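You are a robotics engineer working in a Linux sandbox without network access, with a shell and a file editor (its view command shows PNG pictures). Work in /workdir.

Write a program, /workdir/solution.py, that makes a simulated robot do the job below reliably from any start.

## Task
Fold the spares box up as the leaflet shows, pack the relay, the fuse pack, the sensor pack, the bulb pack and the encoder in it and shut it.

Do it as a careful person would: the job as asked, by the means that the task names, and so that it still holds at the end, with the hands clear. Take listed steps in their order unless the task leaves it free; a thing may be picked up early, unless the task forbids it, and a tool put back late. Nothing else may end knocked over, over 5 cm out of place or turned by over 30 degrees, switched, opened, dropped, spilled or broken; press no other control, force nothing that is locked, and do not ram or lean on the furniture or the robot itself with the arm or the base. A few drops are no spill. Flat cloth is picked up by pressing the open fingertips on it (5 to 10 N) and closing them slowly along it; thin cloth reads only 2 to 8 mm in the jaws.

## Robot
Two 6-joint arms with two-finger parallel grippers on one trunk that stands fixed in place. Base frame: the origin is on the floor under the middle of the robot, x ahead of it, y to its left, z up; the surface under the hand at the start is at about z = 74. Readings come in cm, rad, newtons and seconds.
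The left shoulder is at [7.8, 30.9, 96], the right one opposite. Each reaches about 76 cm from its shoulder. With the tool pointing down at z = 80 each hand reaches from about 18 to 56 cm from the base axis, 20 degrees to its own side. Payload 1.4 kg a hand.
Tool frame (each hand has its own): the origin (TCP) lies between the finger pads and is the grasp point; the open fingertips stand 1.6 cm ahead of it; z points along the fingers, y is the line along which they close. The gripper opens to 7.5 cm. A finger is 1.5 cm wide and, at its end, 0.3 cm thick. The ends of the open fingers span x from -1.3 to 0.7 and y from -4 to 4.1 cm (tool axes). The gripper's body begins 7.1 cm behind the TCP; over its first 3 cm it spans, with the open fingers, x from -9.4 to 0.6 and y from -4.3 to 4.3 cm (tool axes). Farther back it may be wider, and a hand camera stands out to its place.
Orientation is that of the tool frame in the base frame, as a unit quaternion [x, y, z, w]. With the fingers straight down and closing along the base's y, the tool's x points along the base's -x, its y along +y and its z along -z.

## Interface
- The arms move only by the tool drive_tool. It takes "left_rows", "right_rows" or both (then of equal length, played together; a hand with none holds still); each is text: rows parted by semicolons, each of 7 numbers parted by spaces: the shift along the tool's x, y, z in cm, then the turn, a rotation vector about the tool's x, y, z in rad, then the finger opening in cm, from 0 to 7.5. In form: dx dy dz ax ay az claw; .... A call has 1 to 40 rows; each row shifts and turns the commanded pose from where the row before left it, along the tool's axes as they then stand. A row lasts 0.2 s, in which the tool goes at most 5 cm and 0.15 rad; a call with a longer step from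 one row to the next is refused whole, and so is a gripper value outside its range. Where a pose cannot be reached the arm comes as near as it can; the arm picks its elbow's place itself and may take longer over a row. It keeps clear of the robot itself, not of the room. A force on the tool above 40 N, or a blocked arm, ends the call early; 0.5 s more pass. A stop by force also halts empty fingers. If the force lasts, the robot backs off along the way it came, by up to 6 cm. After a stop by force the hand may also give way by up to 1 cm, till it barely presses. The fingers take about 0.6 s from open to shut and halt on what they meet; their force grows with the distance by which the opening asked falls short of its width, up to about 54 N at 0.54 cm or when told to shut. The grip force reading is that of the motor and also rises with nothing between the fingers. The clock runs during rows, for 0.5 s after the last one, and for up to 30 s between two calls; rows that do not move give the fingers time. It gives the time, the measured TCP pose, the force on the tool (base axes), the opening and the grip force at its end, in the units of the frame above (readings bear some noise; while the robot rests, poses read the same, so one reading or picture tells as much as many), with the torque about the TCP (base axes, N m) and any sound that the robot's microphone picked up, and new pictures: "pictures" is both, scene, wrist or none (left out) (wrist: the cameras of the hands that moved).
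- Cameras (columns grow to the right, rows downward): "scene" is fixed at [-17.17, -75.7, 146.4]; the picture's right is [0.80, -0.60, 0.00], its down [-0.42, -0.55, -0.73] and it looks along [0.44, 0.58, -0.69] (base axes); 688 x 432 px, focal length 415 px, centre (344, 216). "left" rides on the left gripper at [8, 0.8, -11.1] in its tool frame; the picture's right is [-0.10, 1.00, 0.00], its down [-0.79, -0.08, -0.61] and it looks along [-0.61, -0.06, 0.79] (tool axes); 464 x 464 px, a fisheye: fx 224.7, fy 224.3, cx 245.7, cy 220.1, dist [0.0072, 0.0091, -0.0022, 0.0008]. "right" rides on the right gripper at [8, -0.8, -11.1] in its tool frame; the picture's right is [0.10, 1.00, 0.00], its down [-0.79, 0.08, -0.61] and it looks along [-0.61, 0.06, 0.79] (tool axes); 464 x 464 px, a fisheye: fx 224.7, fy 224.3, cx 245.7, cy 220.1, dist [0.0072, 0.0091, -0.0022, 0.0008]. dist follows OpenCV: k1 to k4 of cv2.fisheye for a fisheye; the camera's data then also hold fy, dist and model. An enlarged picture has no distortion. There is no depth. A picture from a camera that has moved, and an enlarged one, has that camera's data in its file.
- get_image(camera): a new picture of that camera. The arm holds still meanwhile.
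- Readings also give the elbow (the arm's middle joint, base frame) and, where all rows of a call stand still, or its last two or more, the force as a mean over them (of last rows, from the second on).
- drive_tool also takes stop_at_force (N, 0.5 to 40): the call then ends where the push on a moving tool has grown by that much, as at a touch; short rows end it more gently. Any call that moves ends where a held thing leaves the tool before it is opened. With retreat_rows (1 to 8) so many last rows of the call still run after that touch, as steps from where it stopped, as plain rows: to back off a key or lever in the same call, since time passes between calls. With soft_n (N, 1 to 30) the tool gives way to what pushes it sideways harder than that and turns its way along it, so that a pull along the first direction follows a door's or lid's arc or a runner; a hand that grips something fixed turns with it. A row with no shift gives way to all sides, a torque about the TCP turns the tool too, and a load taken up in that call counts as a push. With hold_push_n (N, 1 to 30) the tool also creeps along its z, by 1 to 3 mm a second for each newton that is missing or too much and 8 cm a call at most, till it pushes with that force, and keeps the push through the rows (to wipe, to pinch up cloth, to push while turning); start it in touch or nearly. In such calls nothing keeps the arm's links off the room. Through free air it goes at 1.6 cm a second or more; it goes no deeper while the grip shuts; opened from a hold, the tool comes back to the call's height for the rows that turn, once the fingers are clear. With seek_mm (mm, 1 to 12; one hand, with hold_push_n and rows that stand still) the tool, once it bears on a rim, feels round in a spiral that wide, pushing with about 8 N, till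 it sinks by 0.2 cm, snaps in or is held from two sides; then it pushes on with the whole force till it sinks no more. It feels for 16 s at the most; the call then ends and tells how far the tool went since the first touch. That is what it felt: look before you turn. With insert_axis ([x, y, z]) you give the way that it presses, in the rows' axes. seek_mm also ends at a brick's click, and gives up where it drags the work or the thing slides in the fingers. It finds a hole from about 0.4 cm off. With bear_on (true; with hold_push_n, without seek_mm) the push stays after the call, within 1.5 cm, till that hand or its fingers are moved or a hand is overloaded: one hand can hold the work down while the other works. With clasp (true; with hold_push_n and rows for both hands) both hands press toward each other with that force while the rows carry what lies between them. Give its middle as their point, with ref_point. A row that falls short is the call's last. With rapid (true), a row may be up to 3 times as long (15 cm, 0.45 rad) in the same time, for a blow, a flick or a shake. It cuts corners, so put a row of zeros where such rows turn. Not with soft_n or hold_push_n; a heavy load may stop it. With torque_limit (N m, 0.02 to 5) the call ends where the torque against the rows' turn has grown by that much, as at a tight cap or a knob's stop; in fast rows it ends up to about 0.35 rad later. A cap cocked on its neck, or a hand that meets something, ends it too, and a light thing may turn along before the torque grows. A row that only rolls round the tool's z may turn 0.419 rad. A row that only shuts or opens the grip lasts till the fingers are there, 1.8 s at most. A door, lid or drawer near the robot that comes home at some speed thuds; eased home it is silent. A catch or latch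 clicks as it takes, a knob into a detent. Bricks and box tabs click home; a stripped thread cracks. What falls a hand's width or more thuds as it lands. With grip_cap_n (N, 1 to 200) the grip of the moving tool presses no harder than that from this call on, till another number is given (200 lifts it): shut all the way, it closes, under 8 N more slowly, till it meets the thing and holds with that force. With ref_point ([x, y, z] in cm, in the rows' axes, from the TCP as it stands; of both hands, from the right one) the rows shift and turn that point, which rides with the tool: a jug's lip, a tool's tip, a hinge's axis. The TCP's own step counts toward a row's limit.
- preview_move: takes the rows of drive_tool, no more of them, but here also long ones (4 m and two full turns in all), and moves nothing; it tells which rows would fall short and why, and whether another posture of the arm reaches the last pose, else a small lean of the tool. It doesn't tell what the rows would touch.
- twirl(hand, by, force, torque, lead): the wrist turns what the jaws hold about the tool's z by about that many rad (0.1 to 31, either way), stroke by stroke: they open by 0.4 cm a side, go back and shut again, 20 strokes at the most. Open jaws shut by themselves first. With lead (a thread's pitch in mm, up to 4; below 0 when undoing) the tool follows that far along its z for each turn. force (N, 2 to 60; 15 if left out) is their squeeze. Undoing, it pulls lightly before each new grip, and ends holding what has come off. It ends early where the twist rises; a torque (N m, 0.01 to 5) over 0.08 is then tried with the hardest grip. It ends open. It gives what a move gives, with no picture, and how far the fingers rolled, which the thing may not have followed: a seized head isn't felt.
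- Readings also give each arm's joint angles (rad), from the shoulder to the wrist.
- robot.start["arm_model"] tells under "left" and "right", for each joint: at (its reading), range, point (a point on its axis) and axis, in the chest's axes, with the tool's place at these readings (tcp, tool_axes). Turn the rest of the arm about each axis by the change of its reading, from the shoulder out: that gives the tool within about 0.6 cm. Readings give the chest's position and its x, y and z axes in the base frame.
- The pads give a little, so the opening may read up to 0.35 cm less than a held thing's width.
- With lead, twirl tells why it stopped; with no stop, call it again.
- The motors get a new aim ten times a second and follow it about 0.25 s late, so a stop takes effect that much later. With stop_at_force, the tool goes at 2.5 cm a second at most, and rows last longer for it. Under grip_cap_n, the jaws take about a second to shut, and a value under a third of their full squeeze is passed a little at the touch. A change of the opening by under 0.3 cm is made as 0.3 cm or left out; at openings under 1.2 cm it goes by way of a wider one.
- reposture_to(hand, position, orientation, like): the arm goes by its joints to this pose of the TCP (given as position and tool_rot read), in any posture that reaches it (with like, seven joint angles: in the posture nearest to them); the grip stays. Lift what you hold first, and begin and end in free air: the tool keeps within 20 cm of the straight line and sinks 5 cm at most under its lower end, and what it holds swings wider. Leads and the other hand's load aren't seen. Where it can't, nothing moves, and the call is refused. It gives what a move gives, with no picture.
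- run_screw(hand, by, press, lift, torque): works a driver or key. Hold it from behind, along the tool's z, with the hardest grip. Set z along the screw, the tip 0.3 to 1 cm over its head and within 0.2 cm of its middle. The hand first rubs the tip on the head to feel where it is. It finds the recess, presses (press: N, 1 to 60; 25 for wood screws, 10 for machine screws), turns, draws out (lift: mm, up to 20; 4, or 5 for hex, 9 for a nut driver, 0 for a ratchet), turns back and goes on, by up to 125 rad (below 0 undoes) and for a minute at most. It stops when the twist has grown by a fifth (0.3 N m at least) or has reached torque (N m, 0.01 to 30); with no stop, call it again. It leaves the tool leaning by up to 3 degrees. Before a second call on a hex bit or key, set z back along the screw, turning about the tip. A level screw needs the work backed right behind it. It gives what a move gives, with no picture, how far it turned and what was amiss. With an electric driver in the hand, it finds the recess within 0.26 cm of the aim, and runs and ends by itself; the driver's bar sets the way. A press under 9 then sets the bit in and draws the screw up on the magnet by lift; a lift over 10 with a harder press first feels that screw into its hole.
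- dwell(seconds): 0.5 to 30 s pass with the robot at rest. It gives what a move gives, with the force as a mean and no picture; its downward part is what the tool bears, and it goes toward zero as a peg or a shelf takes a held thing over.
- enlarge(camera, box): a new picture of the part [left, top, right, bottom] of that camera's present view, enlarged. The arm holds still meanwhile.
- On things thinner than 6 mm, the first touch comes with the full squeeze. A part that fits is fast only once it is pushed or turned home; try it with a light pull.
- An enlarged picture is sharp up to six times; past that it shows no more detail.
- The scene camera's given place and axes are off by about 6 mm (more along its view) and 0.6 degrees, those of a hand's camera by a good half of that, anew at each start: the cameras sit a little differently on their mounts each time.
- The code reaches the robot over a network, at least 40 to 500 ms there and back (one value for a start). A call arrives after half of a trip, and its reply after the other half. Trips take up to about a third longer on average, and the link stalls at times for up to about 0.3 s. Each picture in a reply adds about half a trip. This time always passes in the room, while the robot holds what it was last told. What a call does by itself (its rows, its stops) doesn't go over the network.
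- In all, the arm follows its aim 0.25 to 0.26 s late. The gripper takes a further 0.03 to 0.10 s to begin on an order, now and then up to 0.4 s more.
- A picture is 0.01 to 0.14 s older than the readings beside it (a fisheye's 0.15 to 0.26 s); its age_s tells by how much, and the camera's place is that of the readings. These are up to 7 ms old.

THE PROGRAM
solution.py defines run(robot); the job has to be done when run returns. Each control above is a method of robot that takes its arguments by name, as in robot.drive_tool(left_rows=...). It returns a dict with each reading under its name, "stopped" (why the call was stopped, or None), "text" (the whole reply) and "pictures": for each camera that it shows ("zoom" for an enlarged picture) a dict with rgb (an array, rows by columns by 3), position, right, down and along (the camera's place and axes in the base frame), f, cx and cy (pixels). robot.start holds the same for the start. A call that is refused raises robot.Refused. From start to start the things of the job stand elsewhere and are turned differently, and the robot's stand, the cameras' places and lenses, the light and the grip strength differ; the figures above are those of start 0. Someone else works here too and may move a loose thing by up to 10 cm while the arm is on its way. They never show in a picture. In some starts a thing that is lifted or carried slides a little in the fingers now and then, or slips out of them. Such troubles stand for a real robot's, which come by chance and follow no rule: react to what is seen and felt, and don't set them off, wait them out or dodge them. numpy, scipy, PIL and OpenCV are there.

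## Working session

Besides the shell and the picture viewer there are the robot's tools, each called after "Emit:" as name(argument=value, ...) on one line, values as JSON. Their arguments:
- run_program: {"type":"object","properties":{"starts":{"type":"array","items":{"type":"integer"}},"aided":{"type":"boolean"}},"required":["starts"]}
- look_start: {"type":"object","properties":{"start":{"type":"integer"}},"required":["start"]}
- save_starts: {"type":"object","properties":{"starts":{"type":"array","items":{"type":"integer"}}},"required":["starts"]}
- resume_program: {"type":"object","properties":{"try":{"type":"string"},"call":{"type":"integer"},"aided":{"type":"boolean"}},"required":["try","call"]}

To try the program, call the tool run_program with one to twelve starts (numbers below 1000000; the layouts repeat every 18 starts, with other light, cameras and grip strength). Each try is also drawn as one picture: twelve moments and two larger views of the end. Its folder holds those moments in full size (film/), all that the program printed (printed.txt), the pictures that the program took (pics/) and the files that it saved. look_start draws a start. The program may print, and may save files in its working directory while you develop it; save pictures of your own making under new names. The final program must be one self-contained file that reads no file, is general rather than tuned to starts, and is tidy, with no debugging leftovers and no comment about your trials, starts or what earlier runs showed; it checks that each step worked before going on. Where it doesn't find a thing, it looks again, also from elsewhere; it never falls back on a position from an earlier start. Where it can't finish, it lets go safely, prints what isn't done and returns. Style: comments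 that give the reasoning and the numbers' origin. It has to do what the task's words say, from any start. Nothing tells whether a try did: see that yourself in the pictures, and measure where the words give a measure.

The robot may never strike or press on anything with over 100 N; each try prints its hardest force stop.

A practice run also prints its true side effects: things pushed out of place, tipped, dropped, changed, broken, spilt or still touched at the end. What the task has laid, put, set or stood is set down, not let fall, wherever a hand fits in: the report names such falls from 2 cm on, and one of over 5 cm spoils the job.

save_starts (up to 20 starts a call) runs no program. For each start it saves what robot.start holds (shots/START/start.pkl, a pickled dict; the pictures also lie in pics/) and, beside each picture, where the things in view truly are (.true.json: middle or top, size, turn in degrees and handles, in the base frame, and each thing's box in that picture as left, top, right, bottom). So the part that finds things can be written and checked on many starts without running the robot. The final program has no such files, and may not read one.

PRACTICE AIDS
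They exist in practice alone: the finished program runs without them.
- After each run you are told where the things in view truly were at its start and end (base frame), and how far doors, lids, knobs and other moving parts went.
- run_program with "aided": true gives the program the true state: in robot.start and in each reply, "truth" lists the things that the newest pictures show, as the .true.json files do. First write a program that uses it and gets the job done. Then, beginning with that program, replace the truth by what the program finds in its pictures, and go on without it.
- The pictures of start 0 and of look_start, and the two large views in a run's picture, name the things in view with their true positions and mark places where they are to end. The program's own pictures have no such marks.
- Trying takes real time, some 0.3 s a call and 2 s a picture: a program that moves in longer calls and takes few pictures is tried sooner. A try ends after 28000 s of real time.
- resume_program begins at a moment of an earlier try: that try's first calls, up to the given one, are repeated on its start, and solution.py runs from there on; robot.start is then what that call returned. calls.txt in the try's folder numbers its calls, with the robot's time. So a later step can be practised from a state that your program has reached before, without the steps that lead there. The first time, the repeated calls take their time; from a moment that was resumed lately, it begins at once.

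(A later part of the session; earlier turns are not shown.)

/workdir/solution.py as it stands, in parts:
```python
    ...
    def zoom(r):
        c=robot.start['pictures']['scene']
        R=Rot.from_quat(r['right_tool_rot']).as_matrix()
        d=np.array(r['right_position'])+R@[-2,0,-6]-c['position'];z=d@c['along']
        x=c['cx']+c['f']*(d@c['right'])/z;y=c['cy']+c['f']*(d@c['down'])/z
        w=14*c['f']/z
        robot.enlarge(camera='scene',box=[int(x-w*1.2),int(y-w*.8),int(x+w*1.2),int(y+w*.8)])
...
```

```bash
cd /workdir; head -62 runs/003_start6/printed.txt | grep -v '^left_\|^chest'; ls runs/003_start6/pics; python3 - <<'E'
from PIL import Image
import glob
f=sorted(glob.glob('runs/003_start6/pics/*zoom.png'))
W=Image.new('RGB',(688*2,432*3))
for i in range(6): W.paste(Image.open(f[i]),((i%2)*688,(i//2)*432))
W.save('/tmp/a.png')
f=sorted(glob.glob('runs/003_start6/pics/*right.png'))
W=Image.new('RGB',(464*3,464))
for i in range(3): W.paste(Image.open(f[i]),(i*464,0))
W.save('/tmp/b.png')
E
```

```text
 0.0 [31.64, -10.32, 95.18] [-0.    0.01 -1.  ] [0.6, 0.5, -0.6] 7.49 None
zero 0.8 [31.64, -10.33, 95.18] [-0.     0.012 -1.   ] [-0.4, 0.0, 0.1] 7.49 None
time_s: 0.8
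right_position: [31.64, -10.33, 95.18]
right_tool_rot: [-0.003, 1.0, 0.006, 0.0]
right_force: [-0.4, 0.0, 0.1]
right_mean force: [-0.07, 0.14, 0.37]
right_wrist_torque: [-0.02, 0.02, 0.01]
right_opening: 7.49
right_gripper_force: 0.0
right_joint angles: [0.576, 0.333, 0.0, 1.548, 1.255, 1.56, 0.571]
right_elbow: [14.92, -24.21, 121.0]
right joints allow a turn about the tool's z of: [1.396, -2.793]
dict_keys(['stopped', 'text', 'time_s', 'left_position', 'left_tool_rot', 'left_force', 'left_mean force', 'left_wrist_torque', 'left_opening', 'left_gripper_force', 'left_joint angles', 'left_elbow', 'right_position', 'right_tool_rot', 'right_force', 'right_mean force', 'right_wrist_torque', 'right_opening', 'right_gripper_force', 'right_joint angles', 'right_elbow', "right joints allow a turn about the tool's z of", 'chest position', 'chest axes', 'pictures'])
dn4 1.7 [31.81, -10.23, 91.85] [ 0.012  0.02  -1.   ] [-2.5, -2.3, 1.0] 7.49 None
zero 2.5 [31.77, -10.21, 91.84] [ 0.01  0.02 -1.  ] [0.6, 0.5, 1.5] 7.49 None
zero 3.3 [31.77, -10.21, 91.83] [ 0.01  0.02 -1.  ] [0.1, -0.2, 1.5] 7.49 None
zero 4.0 [31.77, -10.21, 91.83] [ 0.01  0.02 -1.  ] [-0.4, -0.1, 2.6] 7.49 None
x.1 4.8 [31.68, -10.19, 91.76] [ 0.008  0.018 -1.   ] [0.2, 0.7, 1.3] 7.49 None
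x.1 5.5 [31.54, -10.25, 91.59] [ 0.006  0.016 -1.   ] [-0.7, -2.4, 1.9] 7.49 None
x.1 6.3 [31.53, -10.27, 91.59] [ 0.006  0.016 -1.   ] [1.5, 0.1, 1.1] 7.49 None
x.1 7.0 [31.41, -10.32, 91.45] [ 0.002  0.014 -1.   ] [2.9, 1.2, 2.8] 7.49 None
x.1 7.8 [31.24, -10.43, 91.28] [-0.004  0.008 -1.   ] [4.2, 1.2, 1.1] 7.49 None
x.1 8.6 [31.22, -10.39, 91.24] [-0.004  0.01  -1.   ] [4.1, 0.6, 0.4] 7.49 None
x.1 9.3 [31.06, -10.43, 91.13] [-0.008  0.006 -1.   ] [4.7, 1.7, 0.6] 7.49 None
x.1 10.1 [30.95, -10.46, 91.07] [-0.01   0.004 -1.   ] [6.5, 3.2, 0.3] 7.49 None
y.1 10.8 [30.9, -10.32, 91.03] [-0.008  0.006 -1.   ] [4.3, 1.3, 0.1] 7.49 None
y.1 11.6 [30.88, -10.3, 91.02] [-0.008  0.006 -1.   ] [2.1, 0.0, 0.3] 7.49 None
y.1 12.4 [30.82, -10.21, 91.03] [-0.008  0.006 -1.   ] [1.5, 0.0, -0.8] 7.49 None
y.1 13.1 [30.76, -10.15, 91.03] [-0.008  0.006 -1.   ] [0.5, -0.1, -0.9] 7.49 None
y.1 13.9 [30.73, -10.1, 91.02] [-0.01   0.006 -1.   ] [-3.0, -2.8, -0.8] 7.49 None
y.1 14.6 [30.72, -10.03, 91.04] [-0.008  0.006 -1.   ] [-0.2, -1.4, -0.6] 7.49 None
y.1 15.4 [30.74, -9.94, 91.07] [-0.008  0.006 -1.   ] [-2.8, -2.0, -0.4] 7.49 None
y.1 16.2 [30.72, -9.79, 91.11] [-0.006  0.01  -1.   ] [-3.2, -3.9, -0.7] 7.49 None
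z-.1 16.9 [30.73, -9.8, 91.12] [-0.006  0.01  -1.   ] [-2.1, -1.8, -0.8] 7.49 None
z-.1 17.7 [30.77, -9.76, 91.17] [-0.004  0.01  -1.   ] [-3.2, -2.1, -2.1] 7.49 None
z-.1 18.4 [30.79, -9.71, 91.25] [-0.004  0.01  -1.   ] [-1.6, -1.7, -1.2] 7.49 None
z-.1 19.2 [30.85, -9.69, 91.37] [-0.002  0.01  -1.   ] [-3.1, -2.8, -2.5] 7.49 None
z-.1 19.9 [30.87, -9.68, 91.51] [-0.002  0.01  -1.   ] [-2.1, -1.6, -1.5] 7.49 None
z-.1 20.7 [30.87, -9.68, 91.51] [-0.002  0.01  -1.   ] [-2.2, -2.6, -1.6] 7.49 None
z-.1 21.5 [30.81, -9.71, 91.56] [-0.006  0.008 -1.   ] [-2.9, -2.1, -2.3] 7.49 None
z-.1 22.2 [30.79, -9.73, 91.7] [-0.006  0.008 -1.   ] [-2.4, -2.7, -2.0] 7.49 None
z+.1 23.0 [30.83, -9.7, 91.67] [-0.006  0.008 -1.   ] [-0.7, -0.6, 1.3] 7.49 None
z+.1 23.8 [30.83, -9.69, 91.67] [-0.004  0.008 -1.   ] [-0.4, -1.0, -0.4] 7.49 None
z+.1 24.5 [30.83, -9.69, 91.68] [-0.004  0.008 -1.   ] [-0.3, -1.0, 0.1] 7.49 None
z+.1 25.3 [30.84, -9.68, 91.67] [-0.004  0.01  -1.   ] [-0.8, -0.9, 0.8] 7.49 None
z+.1 26.0 [30.89, -9.59, 91.67] [-0.002  0.012 -1.   ] [1.4, -0.3, 1.1] 7.49 None
z+.1 26.8 [30.95, -9.53, 91.65] [ 0.002  0.014 -1.   ] [1.8, 0.8, 1.1] 7.49 None
z+.1 27.6 [30.96, -9.56, 91.53] [ 0.002  0.014 -1.   ] [1.9, 0.9, 2.1] 7.49 None
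z+.1 28.3 [31.01, -9.5, 91.53] [ 0.006  0.016 -1.   ] [0.2, -0.4, 1.3] 7.49 None
3 0 0 29.1 [28.0, -9.57, 90.96] [-0.012  0.004 -1.   ] [6.8, 4.5, 1.6] 7.49 None
000_left.json
000_left.png
000_right.json
000_right.png
000_scene.json
000_scene.png
058_zoom.json
058_zoom.png
059_right.json
059_right.png
061_zoom.json
061_zoom.png
063_zoom.json
063_zoom.png
064_right.json
064_right.png
065_zoom.json
065_zoom.png
068_zoom.json
068_zoom.png
070_zoom.json
070_zoom.png
```

View /tmp/a.png

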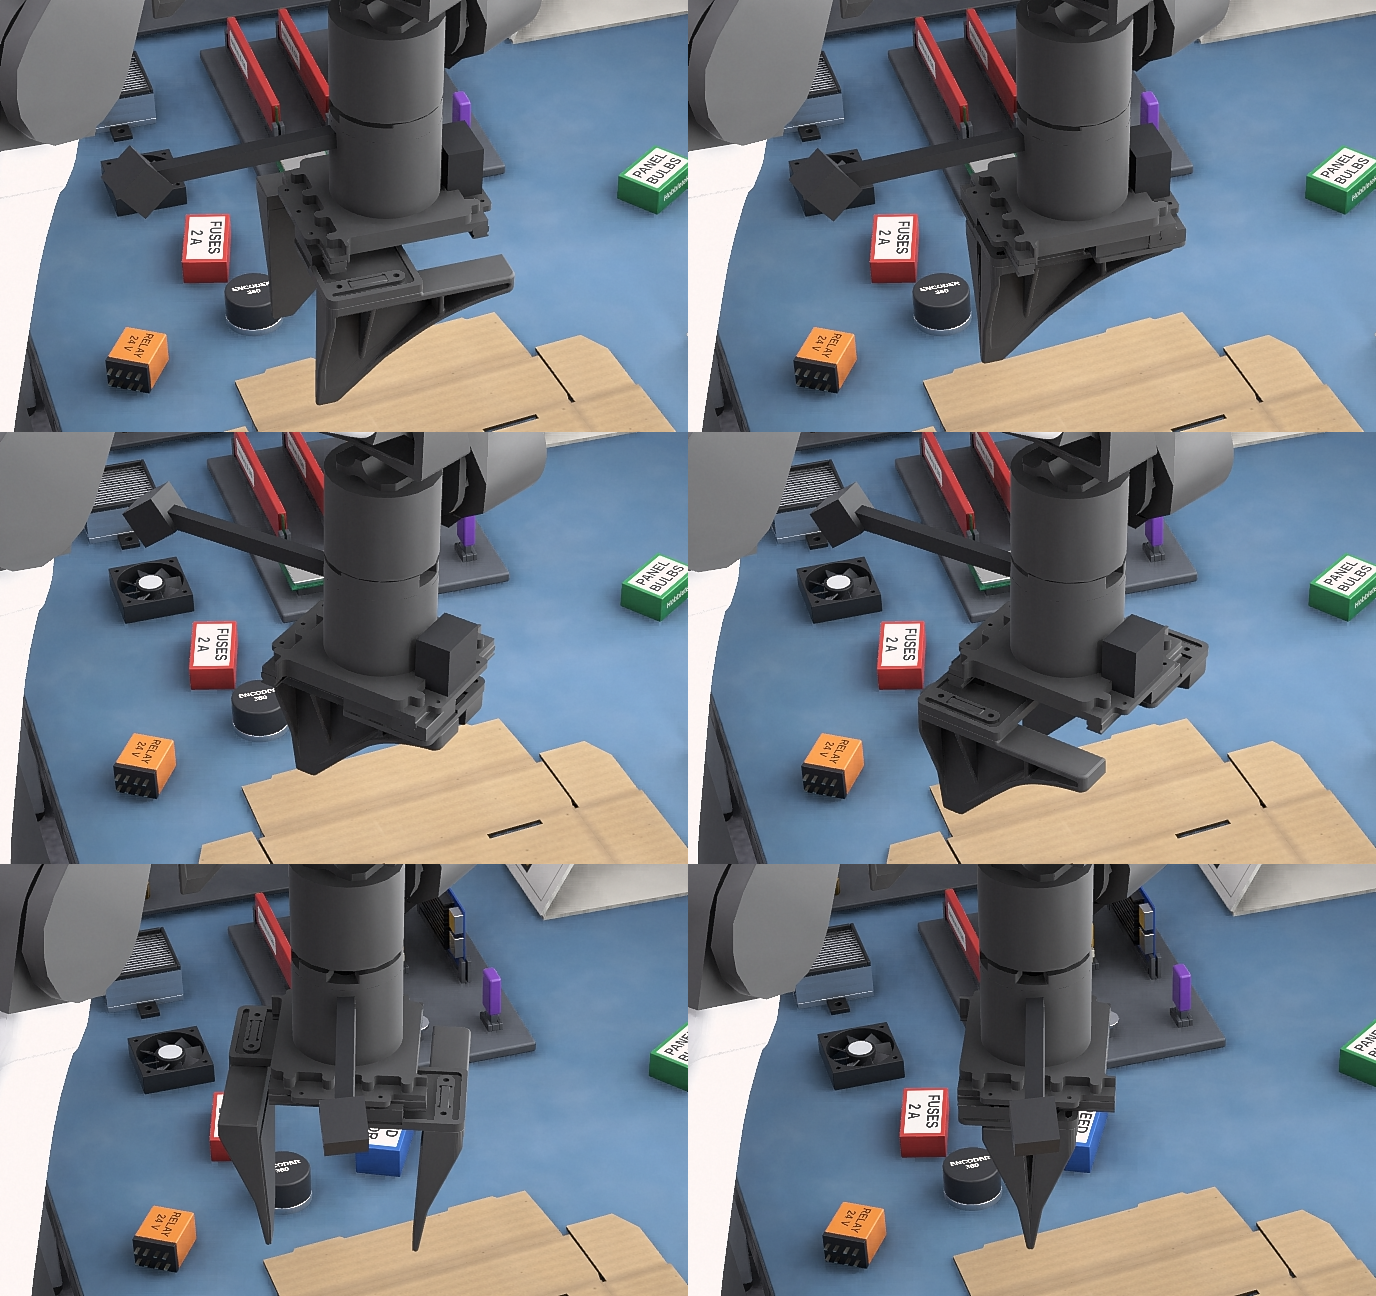

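View /tmp/b.png

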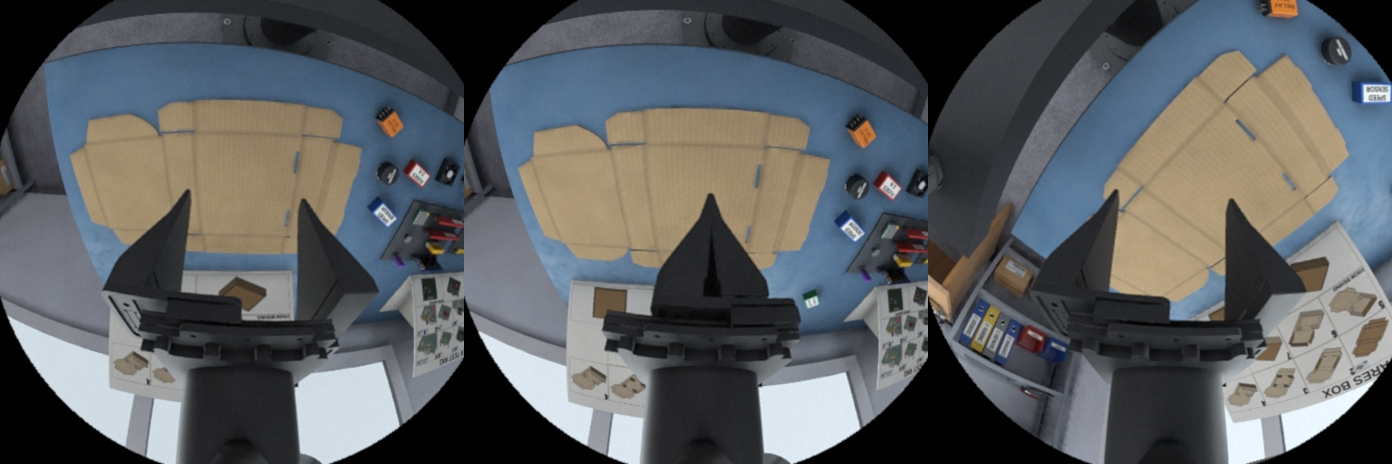

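```bash
cd /workdir; python3 - <<'E'
import pickle,numpy as np
for s in (0,2,6,9):
    d=pickle.load(open(f'shots/{s}/start.pkl','rb'))
    for h in ('left','right'):
        m=d['arm_model'][h];P=np.array(m['point']);A=np.array(m['axis']);q=np.array(m['at']);T=np.array(m['tcp']);X=np.array(m['tool_axes'])
        n=A[1];r=np.cross(n,[0,0,1])
        pl=lambda p:np.array([(p-P[0])@r,p[2]])
        S,E,K=pl(P[1]),pl(P[3]),pl(P[4])
        W=P[5]+A[5]*((P[6]-P[5])@A[5])
        ang=lambda v:np.arctan2(v[0],v[1])
        a1,a2,a3=ang(E-S),ang(K-E),ang(pl(W)-K)
        print(s,h,P[0],'S',S.round(2),'L',np.round([np.linalg.norm(E-S),np.linalg.norm(K-E),np.linalg.norm(pl(W)-K)],3),'off',np.round([a1-q[1],a2-a1-q[3],(a3-a2-q[4])%(2*np.pi)],4),'yaw',round(np.arctan2(r[1],r[0]),4),q[0],'latW',round((W-P[0])@n,3),'tcp',(X@(T-W)).round(3),'z.n',round(X[2]@n,4),round(q[5]-np.pi/2,4),'x.n',round(X[0]@n,4),q[6], np.round(np.array(d[h+'_position'])-T-d['chest position'],2))
E
```

```text
0 left [ 6.   30.   -4.09] S [1.99 0.  ] L [26.403 25.216  7.402] off [ 0.0004 -0.2406  0.2404] yaw 0.459 -0.45902 latW 0.003 tcp [ 4.396e+00 -1.000e-03  1.663e+01] z.n 0.0121 0.012 x.n 0.4405 -0.45623 [ 0.02 -0.01  0.01]
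0 right [  6.   -30.    -4.09] S [2. 0.] L [26.404 25.228  7.403] off [-2.000e-04 -2.399e-01  2.408e-01] yaw 0.3608 0.36076 latW 0.001 tcp [ 4.3960e+00 -4.0000e-03  1.6629e+01] z.n 0.0088 -0.0089 x.n 0.353 0.36076 [0. 0. 0.]
2 left [ 6.   30.   -4.09] S [2. 0.] L [26.396 25.225  7.399] off [ 2.000e-04 -2.406e-01  2.409e-01] yaw 0.7385 -0.73845 latW -0.001 tcp [4.3990e+00 6.0000e-03 1.6633e+01] z.n 0.0115 0.0115 x.n 0.6665 -0.72955 [ 0.02 -0.   -0.02]
2 right [  6.   -30.    -4.09] S [2. 0.] L [26.401 25.223  7.397] off [ 2.000e-04 -2.403e-01  2.410e-01] yaw 0.778 0.77807 latW -0.001 tcp [4.4040e+00 7.0000e-03 1.6634e+01] z.n -0.007 0.007 x.n 0.6974 0.77178 [ 0.01 -0.03 -0.01]
6 left [ 6.   30.   -4.09] S [2. 0.] L [26.396 25.223  7.4  ] off [-0.0003 -0.2402  0.2396] yaw -0.175 0.17506 latW 0.002 tcp [ 4.4050e+00 -5.0000e-03  1.6636e+01] z.n 0.0067 0.0068 x.n -0.1722 0.17314 [ 0.02 -0.   -0.01]
6 right [  6.   -30.    -4.09] S [2. 0.] L [26.398 25.218  7.401] off [-1.000e-04 -2.403e-01  2.394e-01] yaw 0.5759 0.57596 latW -0.002 tcp [4.3990e+00 3.0000e-03 1.6632e+01] z.n 0.0098 -0.0098 x.n 0.5406 0.57107 [ 0.02  0.01 -0.01]
9 left [ 6.   30.   -4.09] S [2. 0.] L [26.397 25.223  7.398] off [ 0.0003 -0.2404  0.2401] yaw -0.2947 0.29479 latW -0.005 tcp [4.3990e+00 6.0000e-03 1.6632e+01] z.n -0.0069 -0.0068 x.n -0.2894 0.29356 [ 0.01 -0.01  0.02]
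9 right [  6.   -30.    -4.09] S [2. 0.] L [26.396 25.22   7.405] off [-1.000e-04 -2.404e-01  2.393e-01] yaw -0.5188 -0.51889 latW 0.001 tcp [ 4.4090e+00 -1.0000e-03  1.6631e+01] z.n -0.0028 0.0028 x.n -0.494 -0.51679 [0.   0.03 0.02]
```

```bash
cd /workdir; mkdir -p dev; cat > dev/base.py <<'E'
import numpy as np
import cv2
from scipy.spatial.transform import Rotation

UP = np.array([0.0, 0.0, 1.0])
HANDS = ("left", "right")
TIP = np.array([0.0, 0.0, 1.6])


def unit(v):
    v = np.asarray(v, float)
    return v / np.linalg.norm(v)


def rotvec(v):
    return cv2.Rodrigues(np.asarray(v, float))[0]


def logrot(R):
    return Rotation.from_matrix(R).as_rotvec()


def turn(axis, deg):
    return rotvec(unit(axis) * np.radians(deg))


def pose(R=np.eye(3), p=(0, 0, 0)):
    T = np.eye(4)
    T[:3, :3], T[:3, 3] = R, p
    return T


def inv(T):
    return pose(T[:3, :3].T, -T[:3, :3].T @ T[:3, 3])


def apply(T, P):
    return np.asarray(P, float) @ T[:3, :3].T + T[:3, 3]


def about(point, axis, deg):
    R = turn(axis, deg)
    return pose(R, np.asarray(point, float) - R @ point)


def blend(A, B, t):
    return pose(A[:3, :3] @ rotvec(t * logrot(A[:3, :3].T @ B[:3, :3])), A[:3, 3] + t * (B[:3, 3] - A[:3, 3]))


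def frame(z, x):
    z = unit(z)
    x = unit(np.asarray(x, float) - z * np.dot(x, z))
    return np.column_stack([x, np.cross(z, x), z])


def placed(R, at, point=TIP):
    return pose(R, np.asarray(at, float) - R @ np.asarray(point, float))


class Kin:
    L1, L2, L3, OUT, BEND = 26.4, 25.22, 7.4, 2.0, 0.2403
    TCP = np.array([4.4, 0.0, 16.63])

    def __init__(self, start, hand):
        m = start["arm_model"][hand]
        s = -1.0 if hand == "left" else 1.0
        self.sign = np.array([s, 1, 1, 1, -s, s])
        self.zero = np.array([0, 0, 0, 0, np.pi / 2, 0])
        self.base = np.array([*m["point"][0][:2], m["point"][1][2] + start["chest position"][2]])
        ends = np.array([self.own(np.array(m["range"])[:, i]) for i in (0, 1)])
        self.lo, self.hi = ends.min(0), ends.max(0)

    def own(self, reading):
        return (np.delete(np.asarray(reading, float), 2) - self.zero) * self.sign

    def chain(self, q):
        r = np.array([np.cos(q[0]), np.sin(q[0]), 0.0])
        n = np.array([-r[1], r[0], 0.0])
        way = lambda a: np.sin(a) * r + np.cos(a) * UP
        shoulder = self.base + self.OUT * r
        elbow = shoulder + self.L1 * way(q[1])
        wrist = elbow + self.L2 * way(q[1] + q[2] - self.BEND)
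        a = q[1] + q[2] + q[3]
        d, e = way(a), way(a + np.pi / 2)
        cross = wrist + self.L3 * d
        z = np.cos(q[4]) * d + np.sin(q[4]) * n
        y0 = np.cos(q[4]) * n - np.sin(q[4]) * d
        c, s = np.cos(q[5]), np.sin(q[5])
        R = np.column_stack([c * e + s * y0, c * y0 - s * e, z])
        return pose(R, cross + R @ self.TCP), np.array([self.base, shoulder, elbow, wrist, cross, cross]), np.array([UP, n, n, n, -e, z])

    def fk(self, q):
        return self.chain(q)[0]

    def jac(self, q, point=(0, 0, 0)):
        T, P, A = self.chain(q)
        return np.vstack([np.cross(A, apply(T, point) - P).T, A.T])

    def ik(self, T):
        """Joint angles, and how far (rad) they stay inside their ranges; below 0: out of reach."""
        R = T[:3, :3]
        w = T[:3, 3] - R @ self.TCP - self.base
        yaw = np.arctan2(w[1], w[0])
        r = np.array([np.cos(yaw), np.sin(yaw), 0.0])
        n = np.array([-r[1], r[0], 0.0])
        z = R[:, 2]
        side = np.arcsin(np.clip(z @ n, -1, 1))
        a = np.arctan2(z @ r, z[2]) % (2 * np.pi)
        d, e = np.sin(a) * r + np.cos(a) * UP, np.cos(a) * r - np.sin(a) * UP
        roll = np.arctan2(R[:, 0] @ (np.cos(side) * n - np.sin(side) * d), R[:, 0] @ e)
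        k = w - self.L3 * d - self.OUT * r
        x, h = k @ r, k[2]
        c = (x * x + h * h - self.L1 ** 2 - self.L2 ** 2) / (2 * self.L1 * self.L2)
        bend = np.arccos(np.clip(c, -1, 1))
        q1 = np.arctan2(x, h) - np.arctan2(self.L2 * np.sin(bend), self.L1 + self.L2 * np.cos(bend))
        q = np.array([yaw, q1, bend + self.BEND, a - q1 - bend - self.BEND, side, roll])
        return q, min((q - self.lo).min(), (self.hi - q).min(), bend - 0.25 if c < 1 else -0.25 - (c - 1))
E
cat > dev/robo.py <<'E'

LOG = []


class Arms:
    def __init__(self, robot):
        self.robot = robot
        self.last = robot.start
        self.kin = {h: Kin(robot.start, h) for h in HANDS}
        self.cmd = {h: self.at(h) for h in HANDS}
        self.claw = {h: float(np.clip(robot.start[h + "_opening"], 0, 7.5)) for h in HANDS}

    def at(self, h):
        r = self.last
        return pose(Rotation.from_quat(r[h + "_tool_rot"]).as_matrix(), r[h + "_position"])

    def q(self, h):
        return self.kin[h].own(self.last[h + "_joint angles"])

    def play(self, paths, pictures="none", **opt):
        """paths: hand -> list of (pose, claw), one per row"""
        n = max(len(p) for p in paths.values())
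        for i in range(0, n, 40):
            args = {}
            for h, path in paths.items():
                rows = []
                for j in range(i, min(n, i + 40)):
                    T, claw = path[min(j, len(path) - 1)]
                    D = inv(self.cmd[h]) @ T
                    rows.append(" ".join("%.5f" % v for v in (*D[:3, 3], *logrot(D[:3, :3]), claw)))
                    self.cmd[h], self.claw[h] = T, claw
                args[h + "_rows"] = ";".join(rows)
            if pictures != "none" and i + 40 >= n:
                args["pictures"] = pictures
            r = self.robot.drive_tool(**args, **opt)
            self.last = {**self.last, **r}
            LOG.append(({h: self.cmd[h].copy() for h in HANDS}, {k: v for k, v in r.items() if k not in ("pictures", "text")}))
            if r["stopped"]:
                print("STOPPED", r["stopped"])
                for h in paths:
                    self.cmd[h] = self.at(h)
                break
        return r

    def line(self, h, goals, claw=None, step=3.0, spin=0.12):
        out, A, c0 = [], self.cmd[h], self.claw[h]
        for g in goals:
            B, c1 = g if isinstance(g, tuple) else (g, c0 if claw is None else claw)
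            n = int(max(1, np.ceil(np.linalg.norm(B[:3, 3] - A[:3, 3]) / step), np.ceil(np.linalg.norm(logrot(A[:3, :3].T @ B[:3, :3])) / spin)))
            out += [(blend(A, B, (i + 1) / n), c0 + (c1 - c0) * (i + 1) / n) for i in range(n)]
            A, c0 = B, c1
        return out

    def go(self, h, goals, claw=None, step=3.0, spin=0.12, **opt):
        return self.play({h: self.line(h, goals if isinstance(goals, list) else [goals], claw, step, spin)}, **opt)
E
cat > build.sh <<'E'
#!/bin/bash
cd /workdir; cat "$@" > solution.py; python3 -c "import ast;ast.parse(open('solution.py').read())"
E
chmod +x build.sh
cat > dev/e1.py <<'E'

import pickle
def run(robot):
    A=Arms(robot); rng=np.random.default_rng(1)
    b=[t for t in robot.start['truth'] if t['name']=='spares box'][0]
    C=np.array(b['centre'])
    for h in ('right','left'):
        k=A.kin[h]
        home=A.cmd[h]
        print(h,np.round(k.fk(A.q(h))-A.at(h),3)[:3], k.ik(A.at(h)), A.q(h))
        n=0
        while n<14:
            p=C+[rng.uniform(-14,10),rng.uniform(-15,12) if h=='right' else rng.uniform(-3,18),rng.uniform(6,15)]
            yaw=np.arctan2(*(p-k.base)[1::-1])
            R=turn(UP,np.degrees(yaw))@turn([0,-1,0],rng.uniform(-5,40))@turn([1,0,0],rng.uniform(-30,30))@frame([0,0,-1],[-1,0,0])@turn(UP,rng.uniform(-80,80))
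            T=pose(R,p)
            if k.ik(T)[1]<0.1: continue
            n+=1
            A.go(h,T,claw=rng.choice([0,4,7.5]))
            A.play({h:[(T,A.claw[h])]*3},pictures='wrist')
        A.go(h,[pose(A.cmd[h][:3,:3],A.cmd[h][:3,3]+[0,0,5]),placed(frame([0,0,-1],[-1,0,0]),[28,-42 if h=='right' else 35,95])])
    pickle.dump(LOG,open('log.pkl','wb'))
E
./build.sh dev/base.py dev/robo.py dev/e1.py
```

```text
(no output)
```

Emit:
run_program(starts=[6,17], aided=true)

```text
start 6: the program ran to its end; ended at 111 s after 58 calls; force stops 0; side effects: none; picture: runs/004_start6/film.png
truly, at the start (base frame, cm): spares box middle [41.3, -9.2, 74.1], turned -175.0 degrees; relay middle [25.2, 11.3, 75.1], turned -124.0 degrees; spares box inside top [41.4, -9.4, 74.3], turned -175.0 degrees; fuse pack middle [32.4, 21.8, 74.9], turned -107.0 degrees; sensor pack middle [41.8, 17.6, 75.1], turned -118.0 degrees; bulb pack middle [64.5, 19.7, 75.0], turned 35.0 degrees; encoder middle [33.7, 14.4, 75.2], turned -2.0 degrees; spares box right side middle [29.3, -10.2, 74.1], turned to 0.0 degrees (shut 90.0, open 0.0); processor fan middle [30.1, 31.0, 74.7], turned -90.0 degrees; processor middle [41.1, 28.2, 76.0], turned -90.0 degrees; spares box right back ear middle [30.2, -20.7, 74.1], turned to 0.0 degrees (shut 90.0, open 0.0); spares box right front ear middle [28.4, 0.5, 74.1], turned to -0.0 degrees (shut 90.0, open 0.0); spares box back wall middle [42.2, -19.7, 74.1], turned to -0.0 degrees (shut 90.0, open 0.0); red memory module middle [40.4, 39.2, 76.4], turned -90.0 degrees; coin cell middle [47.1, 28.2, 76.0], turned -90.0 degrees; spares box front wall middle [40.4, 1.3, 74.1], turned to -0.0 degrees (shut 90.0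, open 0.0)
truly, at the end (base frame, cm): spares box middle [41.3, -9.2, 74.1], turned -175.0 degrees; relay middle [25.2, 11.3, 75.1], turned -124.0 degrees; spares box inside top [41.4, -9.4, 74.3], turned -175.0 degrees; fuse pack middle [32.4, 21.8, 74.9], turned -107.0 degrees; sensor pack middle [41.8, 17.6, 75.1], turned -118.0 degrees; bulb pack middle [64.5, 19.7, 75.0], turned 35.0 degrees; encoder middle [33.7, 14.4, 75.2], turned -2.0 degrees; spares box front wall middle [40.4, 1.3, 74.1], turned to -0.0 degrees (shut 90.0, open 0.0); spares box wall top middle [40.2, 4.1, 74.1], turned to -0.0 degrees (shut 90.0, open 0.0); spares box left side middle [53.4, -8.2, 74.1], turned to 0.0 degrees (shut 90.0, open 0.0); spares box right side middle [29.3, -10.2, 74.1], turned to 0.0 degrees (shut 90.0, open 0.0); spares box inner wall middle [40.0, 6.7, 74.1], turned to 0.0 degrees (shut 90.0, open 0.0); spares box back wall middle [42.2, -19.7, 74.1], turned to -0.0 degrees (shut 90.0, open 0.0); spares box left front ear middle [52.4, 2.5, 74.1], turned to -0.0 degrees (shut 90.0, open 0.0); spares box right front ear middle [28.4, 0.5, 74.1], turned to -0.0 degrees (shut 90.0, open 0.0); spares box left back ear middle [54.2, -18.6, 74.1], turned to 0.0 degrees (shut 90.0, open 0.0)
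truly, parts that move: spares box right side turns from 90 (shut) to 0 (open) degrees: 0 at the start, 0 to 0 on the way, 0 at the end; spares box right back ear turns from 90 (shut) to 0 (open) degrees: 0 at the start, 0 to 0 on the way, 0 at the end; spares box right front ear turns from 90 (shut) to 0 (open) degrees: -0 at the start, -0 to -0 on the way, -0 at the end; spares box back wall turns from 90 (shut) to 0 (open) degrees: -0 at the start, -0 to -0 on the way, -0 at the end; spares box front wall turns from 90 (shut) to 0 (open) degrees: -0 at the start, -0 to -0 on the way, -0 at the end; spares box wall top turns from 90 (shut) to 0 (open) degrees: -0 at the start, -0 to -0 on the way, -0 at the end; spares box inner wall turns from 90 (shut) to 0 (open) degrees: 0 at the start, 0 to 0 on the way, 0 at the end; spares box left front ear turns from 90 (shut) to 0 (open) degrees: -0 at the start, -0 to -0 on the way, -0 at the end
right [[-0.     0.001 -0.003 -0.052]
 [ 0.001 -0.     0.001 -0.012]
 [ 0.003  0.001  0.     0.002]] (array([0.57669884, 0.33328845, 1.54717592, 1.25570079, 0.00839884,
       0.57072165]), np.float64(0.28018920509134904)) [0.576      0.333      1.548      1.257      0.01079633 0.571     ]
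left [[-0.    -0.    -0.     0.013]
 [-0.    -0.     0.001  0.018]
 [ 0.     0.001  0.     0.019]] (array([-0.17515518,  0.09343214,  1.84434756,  1.20288285,  0.00625577,
       -0.17315227]), np.float64(0.3330071488059918)) [-0.175       0.094       1.843       1.204       0.00720367 -0.173     ]

start 17: the program ran to its end; ended at 128 s after 58 calls; force stops 0; side effects: none; picture: runs/004_start17/film.png
truly, at the start (base frame, cm): spares box middle [39.9, -12.5, 74.1], turned 154.0 degrees; relay middle [29.3, 21.8, 75.1], turned 90.0 degrees; spares box inside top [39.8, -12.7, 74.3], turned 154.0 degrees; fuse pack middle [22.9, 12.3, 74.9], turned 36.0 degrees; sensor pack middle [33.9, 12.2, 75.1], turned 84.0 degrees; bulb pack middle [66.1, 18.2, 75.0], turned -96.0 degrees; encoder middle [55.9, 17.6, 75.2], turned 4.0 degrees; spares box right side middle [29.0, -7.2, 74.1], turned to 0.0 degrees (shut 90.0, open 0.0); processor middle [41.1, 28.2, 76.0], turned -90.0 degrees; processor fan middle [30.1, 31.0, 74.7], turned -90.0 degrees; spares box right front ear middle [33.8, 2.4, 74.1], turned to -0.0 degrees (shut 90.0, open 0.0); spares box right back ear middle [24.4, -16.6, 74.1], turned to 0.0 degrees (shut 90.0, open 0.0); coin cell middle [47.1, 28.2, 76.0], turned -90.0 degrees; spares box front wall middle [44.5, -3.0, 74.1], turned to -0.0 degrees (shut 90.0, open 0.0); spares box back wall middle [35.2, -22.0, 74.1], turned to -0.0 degrees (shut 90.0, open 0.0); spares box wall top middle [45.7, -0.6, 74.1], turned to -0.0 degrees (shut 90.0, open 0.0)
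truly, at the end (base frame, cm): spares box middle [39.9, -12.5, 74.1], turned 154.0 degrees; relay middle [29.3, 21.8, 75.1], turned 90.0 degrees; spares box inside top [39.8, -12.7, 74.3], turned 154.0 degrees; fuse pack middle [22.9, 12.3, 74.9], turned 36.0 degrees; sensor pack middle [33.9, 12.2, 75.1], turned 84.0 degrees; bulb pack middle [66.1, 18.2, 75.0], turned -96.0 degrees; encoder middle [55.9, 17.6, 75.2], turned 4.0 degrees; processor fan middle [30.1, 31.0, 74.7], turned -90.0 degrees; heat sink middle [30.1, 42.0, 75.5], turned -90.0 degrees; spares box lid flap middle [26.5, -39.6, 74.1], turned to 0.0 degrees (shut 90.0, open 0.0); red memory module middle [40.4, 39.2, 76.4], turned -90.0 degrees; spares box lid middle [30.8, -31.0, 74.1], turned to 0.0 degrees (shut 90.0, open 0.0); processor middle [41.1, 28.2, 76.0], turned -90.0 degrees; spares box left lid wing middle [40.6, -36.2, 74.1], turned to 0.0 degrees (shut 90.0, open 0.0); red memory module middle [44.4, 39.2, 76.4], turned -90.0 degrees; spares box right lid wing middle [20.7, -26.4, 74.1], turned to 0.0 degrees (shut 90.0, open 0.0)
truly, parts that move: spares box right side turns from 90 (shut) to 0 (open) degrees: 0 at the start, 0 to 0 on the way, 0 at the end; spares box right front ear turns from 90 (shut) to 0 (open) degrees: -0 at the start, -0 to -0 on the way, -0 at the end; spares box right back ear turns from 90 (shut) to 0 (open) degrees: 0 at the start, 0 to 0 on the way, 0 at the end; spares box front wall turns from 90 (shut) to 0 (open) degrees: -0 at the start, -0 to -0 on the way, -0 at the end; spares box back wall turns from 90 (shut) to 0 (open) degrees: -0 at the start, -0 to -0 on the way, -0 at the end; spares box wall top turns from 90 (shut) to 0 (open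) degrees: -0 at the start, -0 to -0 on the way, -0 at the end; spares box inner wall turns from 90 (shut) to 0 (open) degrees: 0 at the start, 0 to 0 on the way, 0 at the end; spares box left front ear turns from 90 (shut) to 0 (open) degrees: -0 at the start, -0 to -0 on the way, -0 at the end
right [[ 0.    -0.002  0.    -0.012]
 [-0.002 -0.    -0.     0.02 ]
 [-0.    -0.     0.     0.034]] (array([ 0.62598678,  0.42086282,  1.42361558,  1.2906218 , -0.00467414,
        0.62197161]), np.float64(0.2452681966173873)) [ 0.627       0.421       1.422       1.292      -0.00520367  0.621     ]
left [[-0.    -0.    -0.001  0.006]
 [-0.    -0.     0.001 -0.023]
 [ 0.001  0.001 -0.     0.035]] (array([-0.26115849,  0.20670079,  1.70982675,  1.21939207,  0.0097885 ,
       -0.25913073]), np.float64(0.3164979338034626)) [-0.262       0.208       1.707       1.222       0.01020367 -0.26      ]
```

```bash
cd /workdir; ls -la --time-style=full-iso runs/004_start6 runs/004_start17 | head -30; ls runs/004_start6/pics | head -12; cat runs/004_start6/pics/002*.json; cat > tools/fric.py <<'E'
import pickle,sys,numpy as np
sys.path.insert(0,'dev');from base import *
np.set_printoptions(precision=4,suppress=True,linewidth=200)
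for run,s in (('004_start6',6),('004_start17',17)):
    L=pickle.load(open(f'runs/{run}/log.pkl','rb'));st=pickle.load(open(f'shots/{s}/start.pkl','rb'))
    for h in HANDS:
        k=Kin(st,h);prev=None;rows=[]
        for i,(cmd,r) in enumerate(L):
            if h+'_position' not in r: continue
            qc=k.ik(cmd[h])[0];q=k.own(r[h+'_joint angles'])
            if prev is not None and np.allclose(prev,qc) and 'pp' in dir() and h+'_mean force' in r and moved:
                J=k.jac(q);J[:3]/=100
                tau=J.T@np.r_[r[h+'_mean force'],r[h+'_wrist_torque']]
                rows.append(np.r_[np.sign(qc-pp),(q-qc),tau]);moved=False
            if prev is None or not np.allclose(prev,qc): pp=prev if prev is not None else qc;moved=True
            prev=qc
        rows=np.array(rows)
        if s==6: print(rows[:8])
        for j in range(6):
            X=np.c_[rows[:,j],np.ones(len(rows))];c=np.linalg.lstsq(X,rows[:,6+j])[0];c2=np.polyfit(rows[:,6+j],rows[:,12+j],1)
            print(run,h,j,c,'res',np.std(rows[:,6+j]-X@c).round(4),'kp',c2,np.std(np.polyval(c2,rows[:,6+j])-rows[:,12+j]).round(3))
E
python3 tools/fric.py
```

```text
runs/004_start17:
total 1728
drwxr-xr-x 4 agent agent    4096 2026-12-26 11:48:43.002861154 +0000 .
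drwxr-xr-x 6 agent agent    4096 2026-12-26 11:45:27.078869953 +0000 ..
-rw-r--r-- 1 agent agent    1215 1970-01-01 00:00:00.000000000 +0000 calls.txt
drwxr-xr-x 2 agent agent    4096 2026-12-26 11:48:42.986861155 +0000 film
-rw-r--r-- 1 agent agent 1482976 1970-01-01 00:00:00.000000000 +0000 film.png
-rw-r--r-- 1 agent agent  248873 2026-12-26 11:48:30.630861710 +0000 log.pkl
drwxr-xr-x 2 agent agent    4096 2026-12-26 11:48:26.245008952 +0000 pics
-rw-r--r-- 1 agent agent     601 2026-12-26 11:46:52.431856727 +0000 printed.txt
-rw-r--r-- 1 agent agent    7363 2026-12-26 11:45:27.083997868 +0000 solution.py

runs/004_start6:
total 1692
drwxr-xr-x 4 agent agent    4096 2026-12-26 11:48:20.346862172 +0000 .
drwxr-xr-x 6 agent agent    4096 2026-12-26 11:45:27.078869953 +0000 ..
-rw-r--r-- 1 agent agent    1210 1970-01-01 00:00:00.000000000 +0000 calls.txt
drwxr-xr-x 2 agent agent    4096 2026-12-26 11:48:20.334862172 +0000 film
-rw-r--r-- 1 agent agent 1446540 1970-01-01 00:00:00.000000000 +0000 film.png
-rw-r--r-- 1 agent agent  247730 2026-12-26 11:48:07.130862765 +0000 log.pkl
drwxr-xr-x 2 agent agent    4096 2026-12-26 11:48:05.423990968 +0000 pics
-rw-r--r-- 1 agent agent     590 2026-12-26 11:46:40.362866662 +0000 printed.txt
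-rw-r--r-- 1 agent agent    7363 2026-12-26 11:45:26.140720156 +0000 solution.py
000_left.json
000_left.png
000_right.json
000_right.png
000_scene.json
000_scene.png
002_right.json
002_right.png
005_right.json
005_right.png
007_right.json
007_right.png
{"position": [30.37, -7.52, 86.23], "right": [-0.7277, 0.6055, -0.3221], "down": [-0.0524, 0.4193, 0.9063], "along": [0.6839, 0.6764, -0.2734], "f": 224.7, "cx": 245.7, "cy": 220.1, "fy": 224.3, "dist": [0.0072, 0.0091, -0.0022, 0.0008], "model": "fisheye", "age_s": 0.229}[[ 0.      0.      0.      0.      0.      0.      0.0002  0.0009 -0.0021  0.0015  0.0009  0.0002  0.0042  0.0311  0.0248  0.0256  0.0205  0.0242]
 [-1.      1.     -1.     -1.     -1.      1.      0.0046 -0.0071  0.0043  0.0122  0.0044 -0.0081 -0.08    0.755   1.8971  1.2703  0.003  -0.275 ]
 [-1.      1.     -1.     -1.      1.     -1.      0.0051 -0.0162  0.0202 -0.0123 -0.0068  0.005   0.1201  0.4502  1.7088  1.112   0.0259  0.2212]
 [ 1.      1.     -1.      1.     -1.      1.      0.0036  0.0114 -0.008  -0.0041 -0.008  -0.0043  0.1312 -0.2789 -1.0211 -0.8301 -0.0191  0.0621]
 [ 1.      1.     -1.      1.     -1.     -1.     -0.0042 -0.008  -0.0159  0.0161  0.003   0.0072  0.0288 -0.9333 -0.9128 -0.4109 -0.0963 -0.0177]
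 [-1.     -1.      1.     -1.      1.      1.      0.0043  0.0175 -0.0153  0.0186 -0.0111 -0.0131 -0.3995 -0.0796 -1.4634 -0.9342 -0.3734  0.0407]
 [ 1.      1.     -1.      1.     -1.     -1.      0.     -0.0109  0.0112 -0.0042  0.0058  0.0067 -0.7748  0.6676  1.7644  1.1665 -0.104   0.0067]
 [-1.     -1.      1.     -1.      1.      1.      0.0008 -0.0099 -0.0071  0.0129 -0.0028 -0.0115  0.1535 -0.4812 -0.1195  0.101  -0.0162 -0.0667]]
004_start6 left 0 [-0.0028  0.0008] res 0.0022 kp [73.887  -0.1643] 0.353
004_start6 left 1 [-0.0115  0.0003] res 0.0097 kp [-27.92     0.1572] 0.564
004_start6 left 2 [-0.0102 -0.0013] res 0.0111 kp [98.62    0.2681] 0.599
004_start6 left 3 [-0.0042  0.0027] res 0.0086 kp [-74.9855   0.6054] 0.961
004_start6 left 4 [-0.0061 -0.0022] res 0.0046 kp [-5.8833 -0.0565] 0.139
004_start6 left 5 [-0.0081 -0.    ] res 0.0028 kp [11.1111 -0.0232] 0.163
[[ 0.      1.      1.     -1.      1.     -1.     -0.0059 -0.0162 -0.0052  0.0091  0.0093  0.0091 -0.2296 -1.1813 -1.1378 -0.4825 -0.1     0.0027]
 [-1.     -1.      1.      1.      1.     -1.      0.0002  0.0128 -0.004  -0.0137 -0.0042  0.0104  0.3358 -0.1297 -1.3525 -0.8826  0.1559  0.0313]
 [-1.      1.     -1.      1.     -1.     -1.      0.0023 -0.0051 -0.0025  0.003   0.0106  0.0075 -0.1819  1.055   2.4628  1.853   0.1525  0.2869]
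 [-1.     -1.      1.     -1.      1.      1.      0.0044  0.0171 -0.007   0.0083 -0.0077 -0.0034 -0.5515 -0.0255 -1.3886 -0.8475 -0.5169 -0.0333]
 [ 1.     -1.      1.     -1.     -1.     -1.     -0.0068  0.0082 -0.0078  0.0063  0.0065  0.0131 -0.245   0.0976 -0.7513 -0.3579 -0.0085 -0.0472]
 [ 1.     -1.     -1.      1.     -1.      1.     -0.0058  0.0115  0.0121 -0.0044  0.0016 -0.0117 -0.3494  0.7095  0.5469 -0.0077 -0.2355 -0.0729]
 [-1.      1.     -1.      1.      1.     -1.      0.0008 -0.0219  0.0196 -0.0116 -0.0076  0.0072  0.7315  0.5806  1.9232  1.444   0.0732 -0.059 ]
 [ 1.      1.      1.     -1.      1.      1.     -0.0026 -0.0132 -0.006   0.0061 -0.0105 -0.003  -0.2284 -0.7074 -0.5271 -0.0393  0.0145 -0.0578]]
004_start6 right 0 [-0.0032 -0.0013] res 0.0034 kp [19.7905 -0.1526] 0.333
004_start6 right 1 [-0.0131 -0.0029] res 0.0056 kp [-3.0216  0.1325] 0.625
004_start6 right 2 [-0.0082  0.0023] res 0.0053 kp [109.6388   0.069 ] 0.964
004_start6 right 3 [-0.0079  0.0017] res 0.0045 kp [-51.2027   0.272 ] 0.876
004_start6 right 4 [-0.0046  0.002 ] res 0.007 kp [ 8.8816 -0.0695] 0.182
004_start6 right 5 [-0.0087  0.0023] res 0.003 kp [ 3.9513 -0.0064] 0.129
004_start17 left 0 [-0.0019 -0.0003] res 0.0029 kp [10.1841 -0.1121] 0.338
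004_start17 left 1 [-0.0106  0.0027] res 0.0079 kp [-18.089    0.0722] 0.475
004_start17 left 2 [-0.0028 -0.0065] res 0.0107 kp [82.2963  0.7905] 1.016
004_start17 left 3 [-0.001   0.0087] res 0.0071 kp [-72.8351   0.8182] 0.84
004_start17 left 4 [-0.0074  0.0001] res 0.0037 kp [ 7.4633 -0.0508] 0.122
004_start17 left 5 [-0.0086 -0.002 ] res 0.003 kp [-0.0436  0.0004] 0.128
004_start17 right 0 [-0.0044  0.0029] res 0.0039 kp [21.2699 -0.0219] 0.319
004_start17 right 1 [-0.0063 -0.0001] res 0.0089 kp [-34.0349   0.0769] 0.448
004_start17 right 2 [-0.0053 -0.0026] res 0.0077 kp [121.3409   0.2102] 1.036
004_start17 right 3 [-0.0055  0.0036] res 0.0064 kp [-62.6534   0.2048] 1.034
004_start17 right 4 [-0.0049 -0.0026] res 0.0056 kp [ 2.7172 -0.0038] 0.188
004_start17 right 5 [-0.0081  0.001 ] res 0.0052 kp [ 4.3103 -0.0193] 0.137
```

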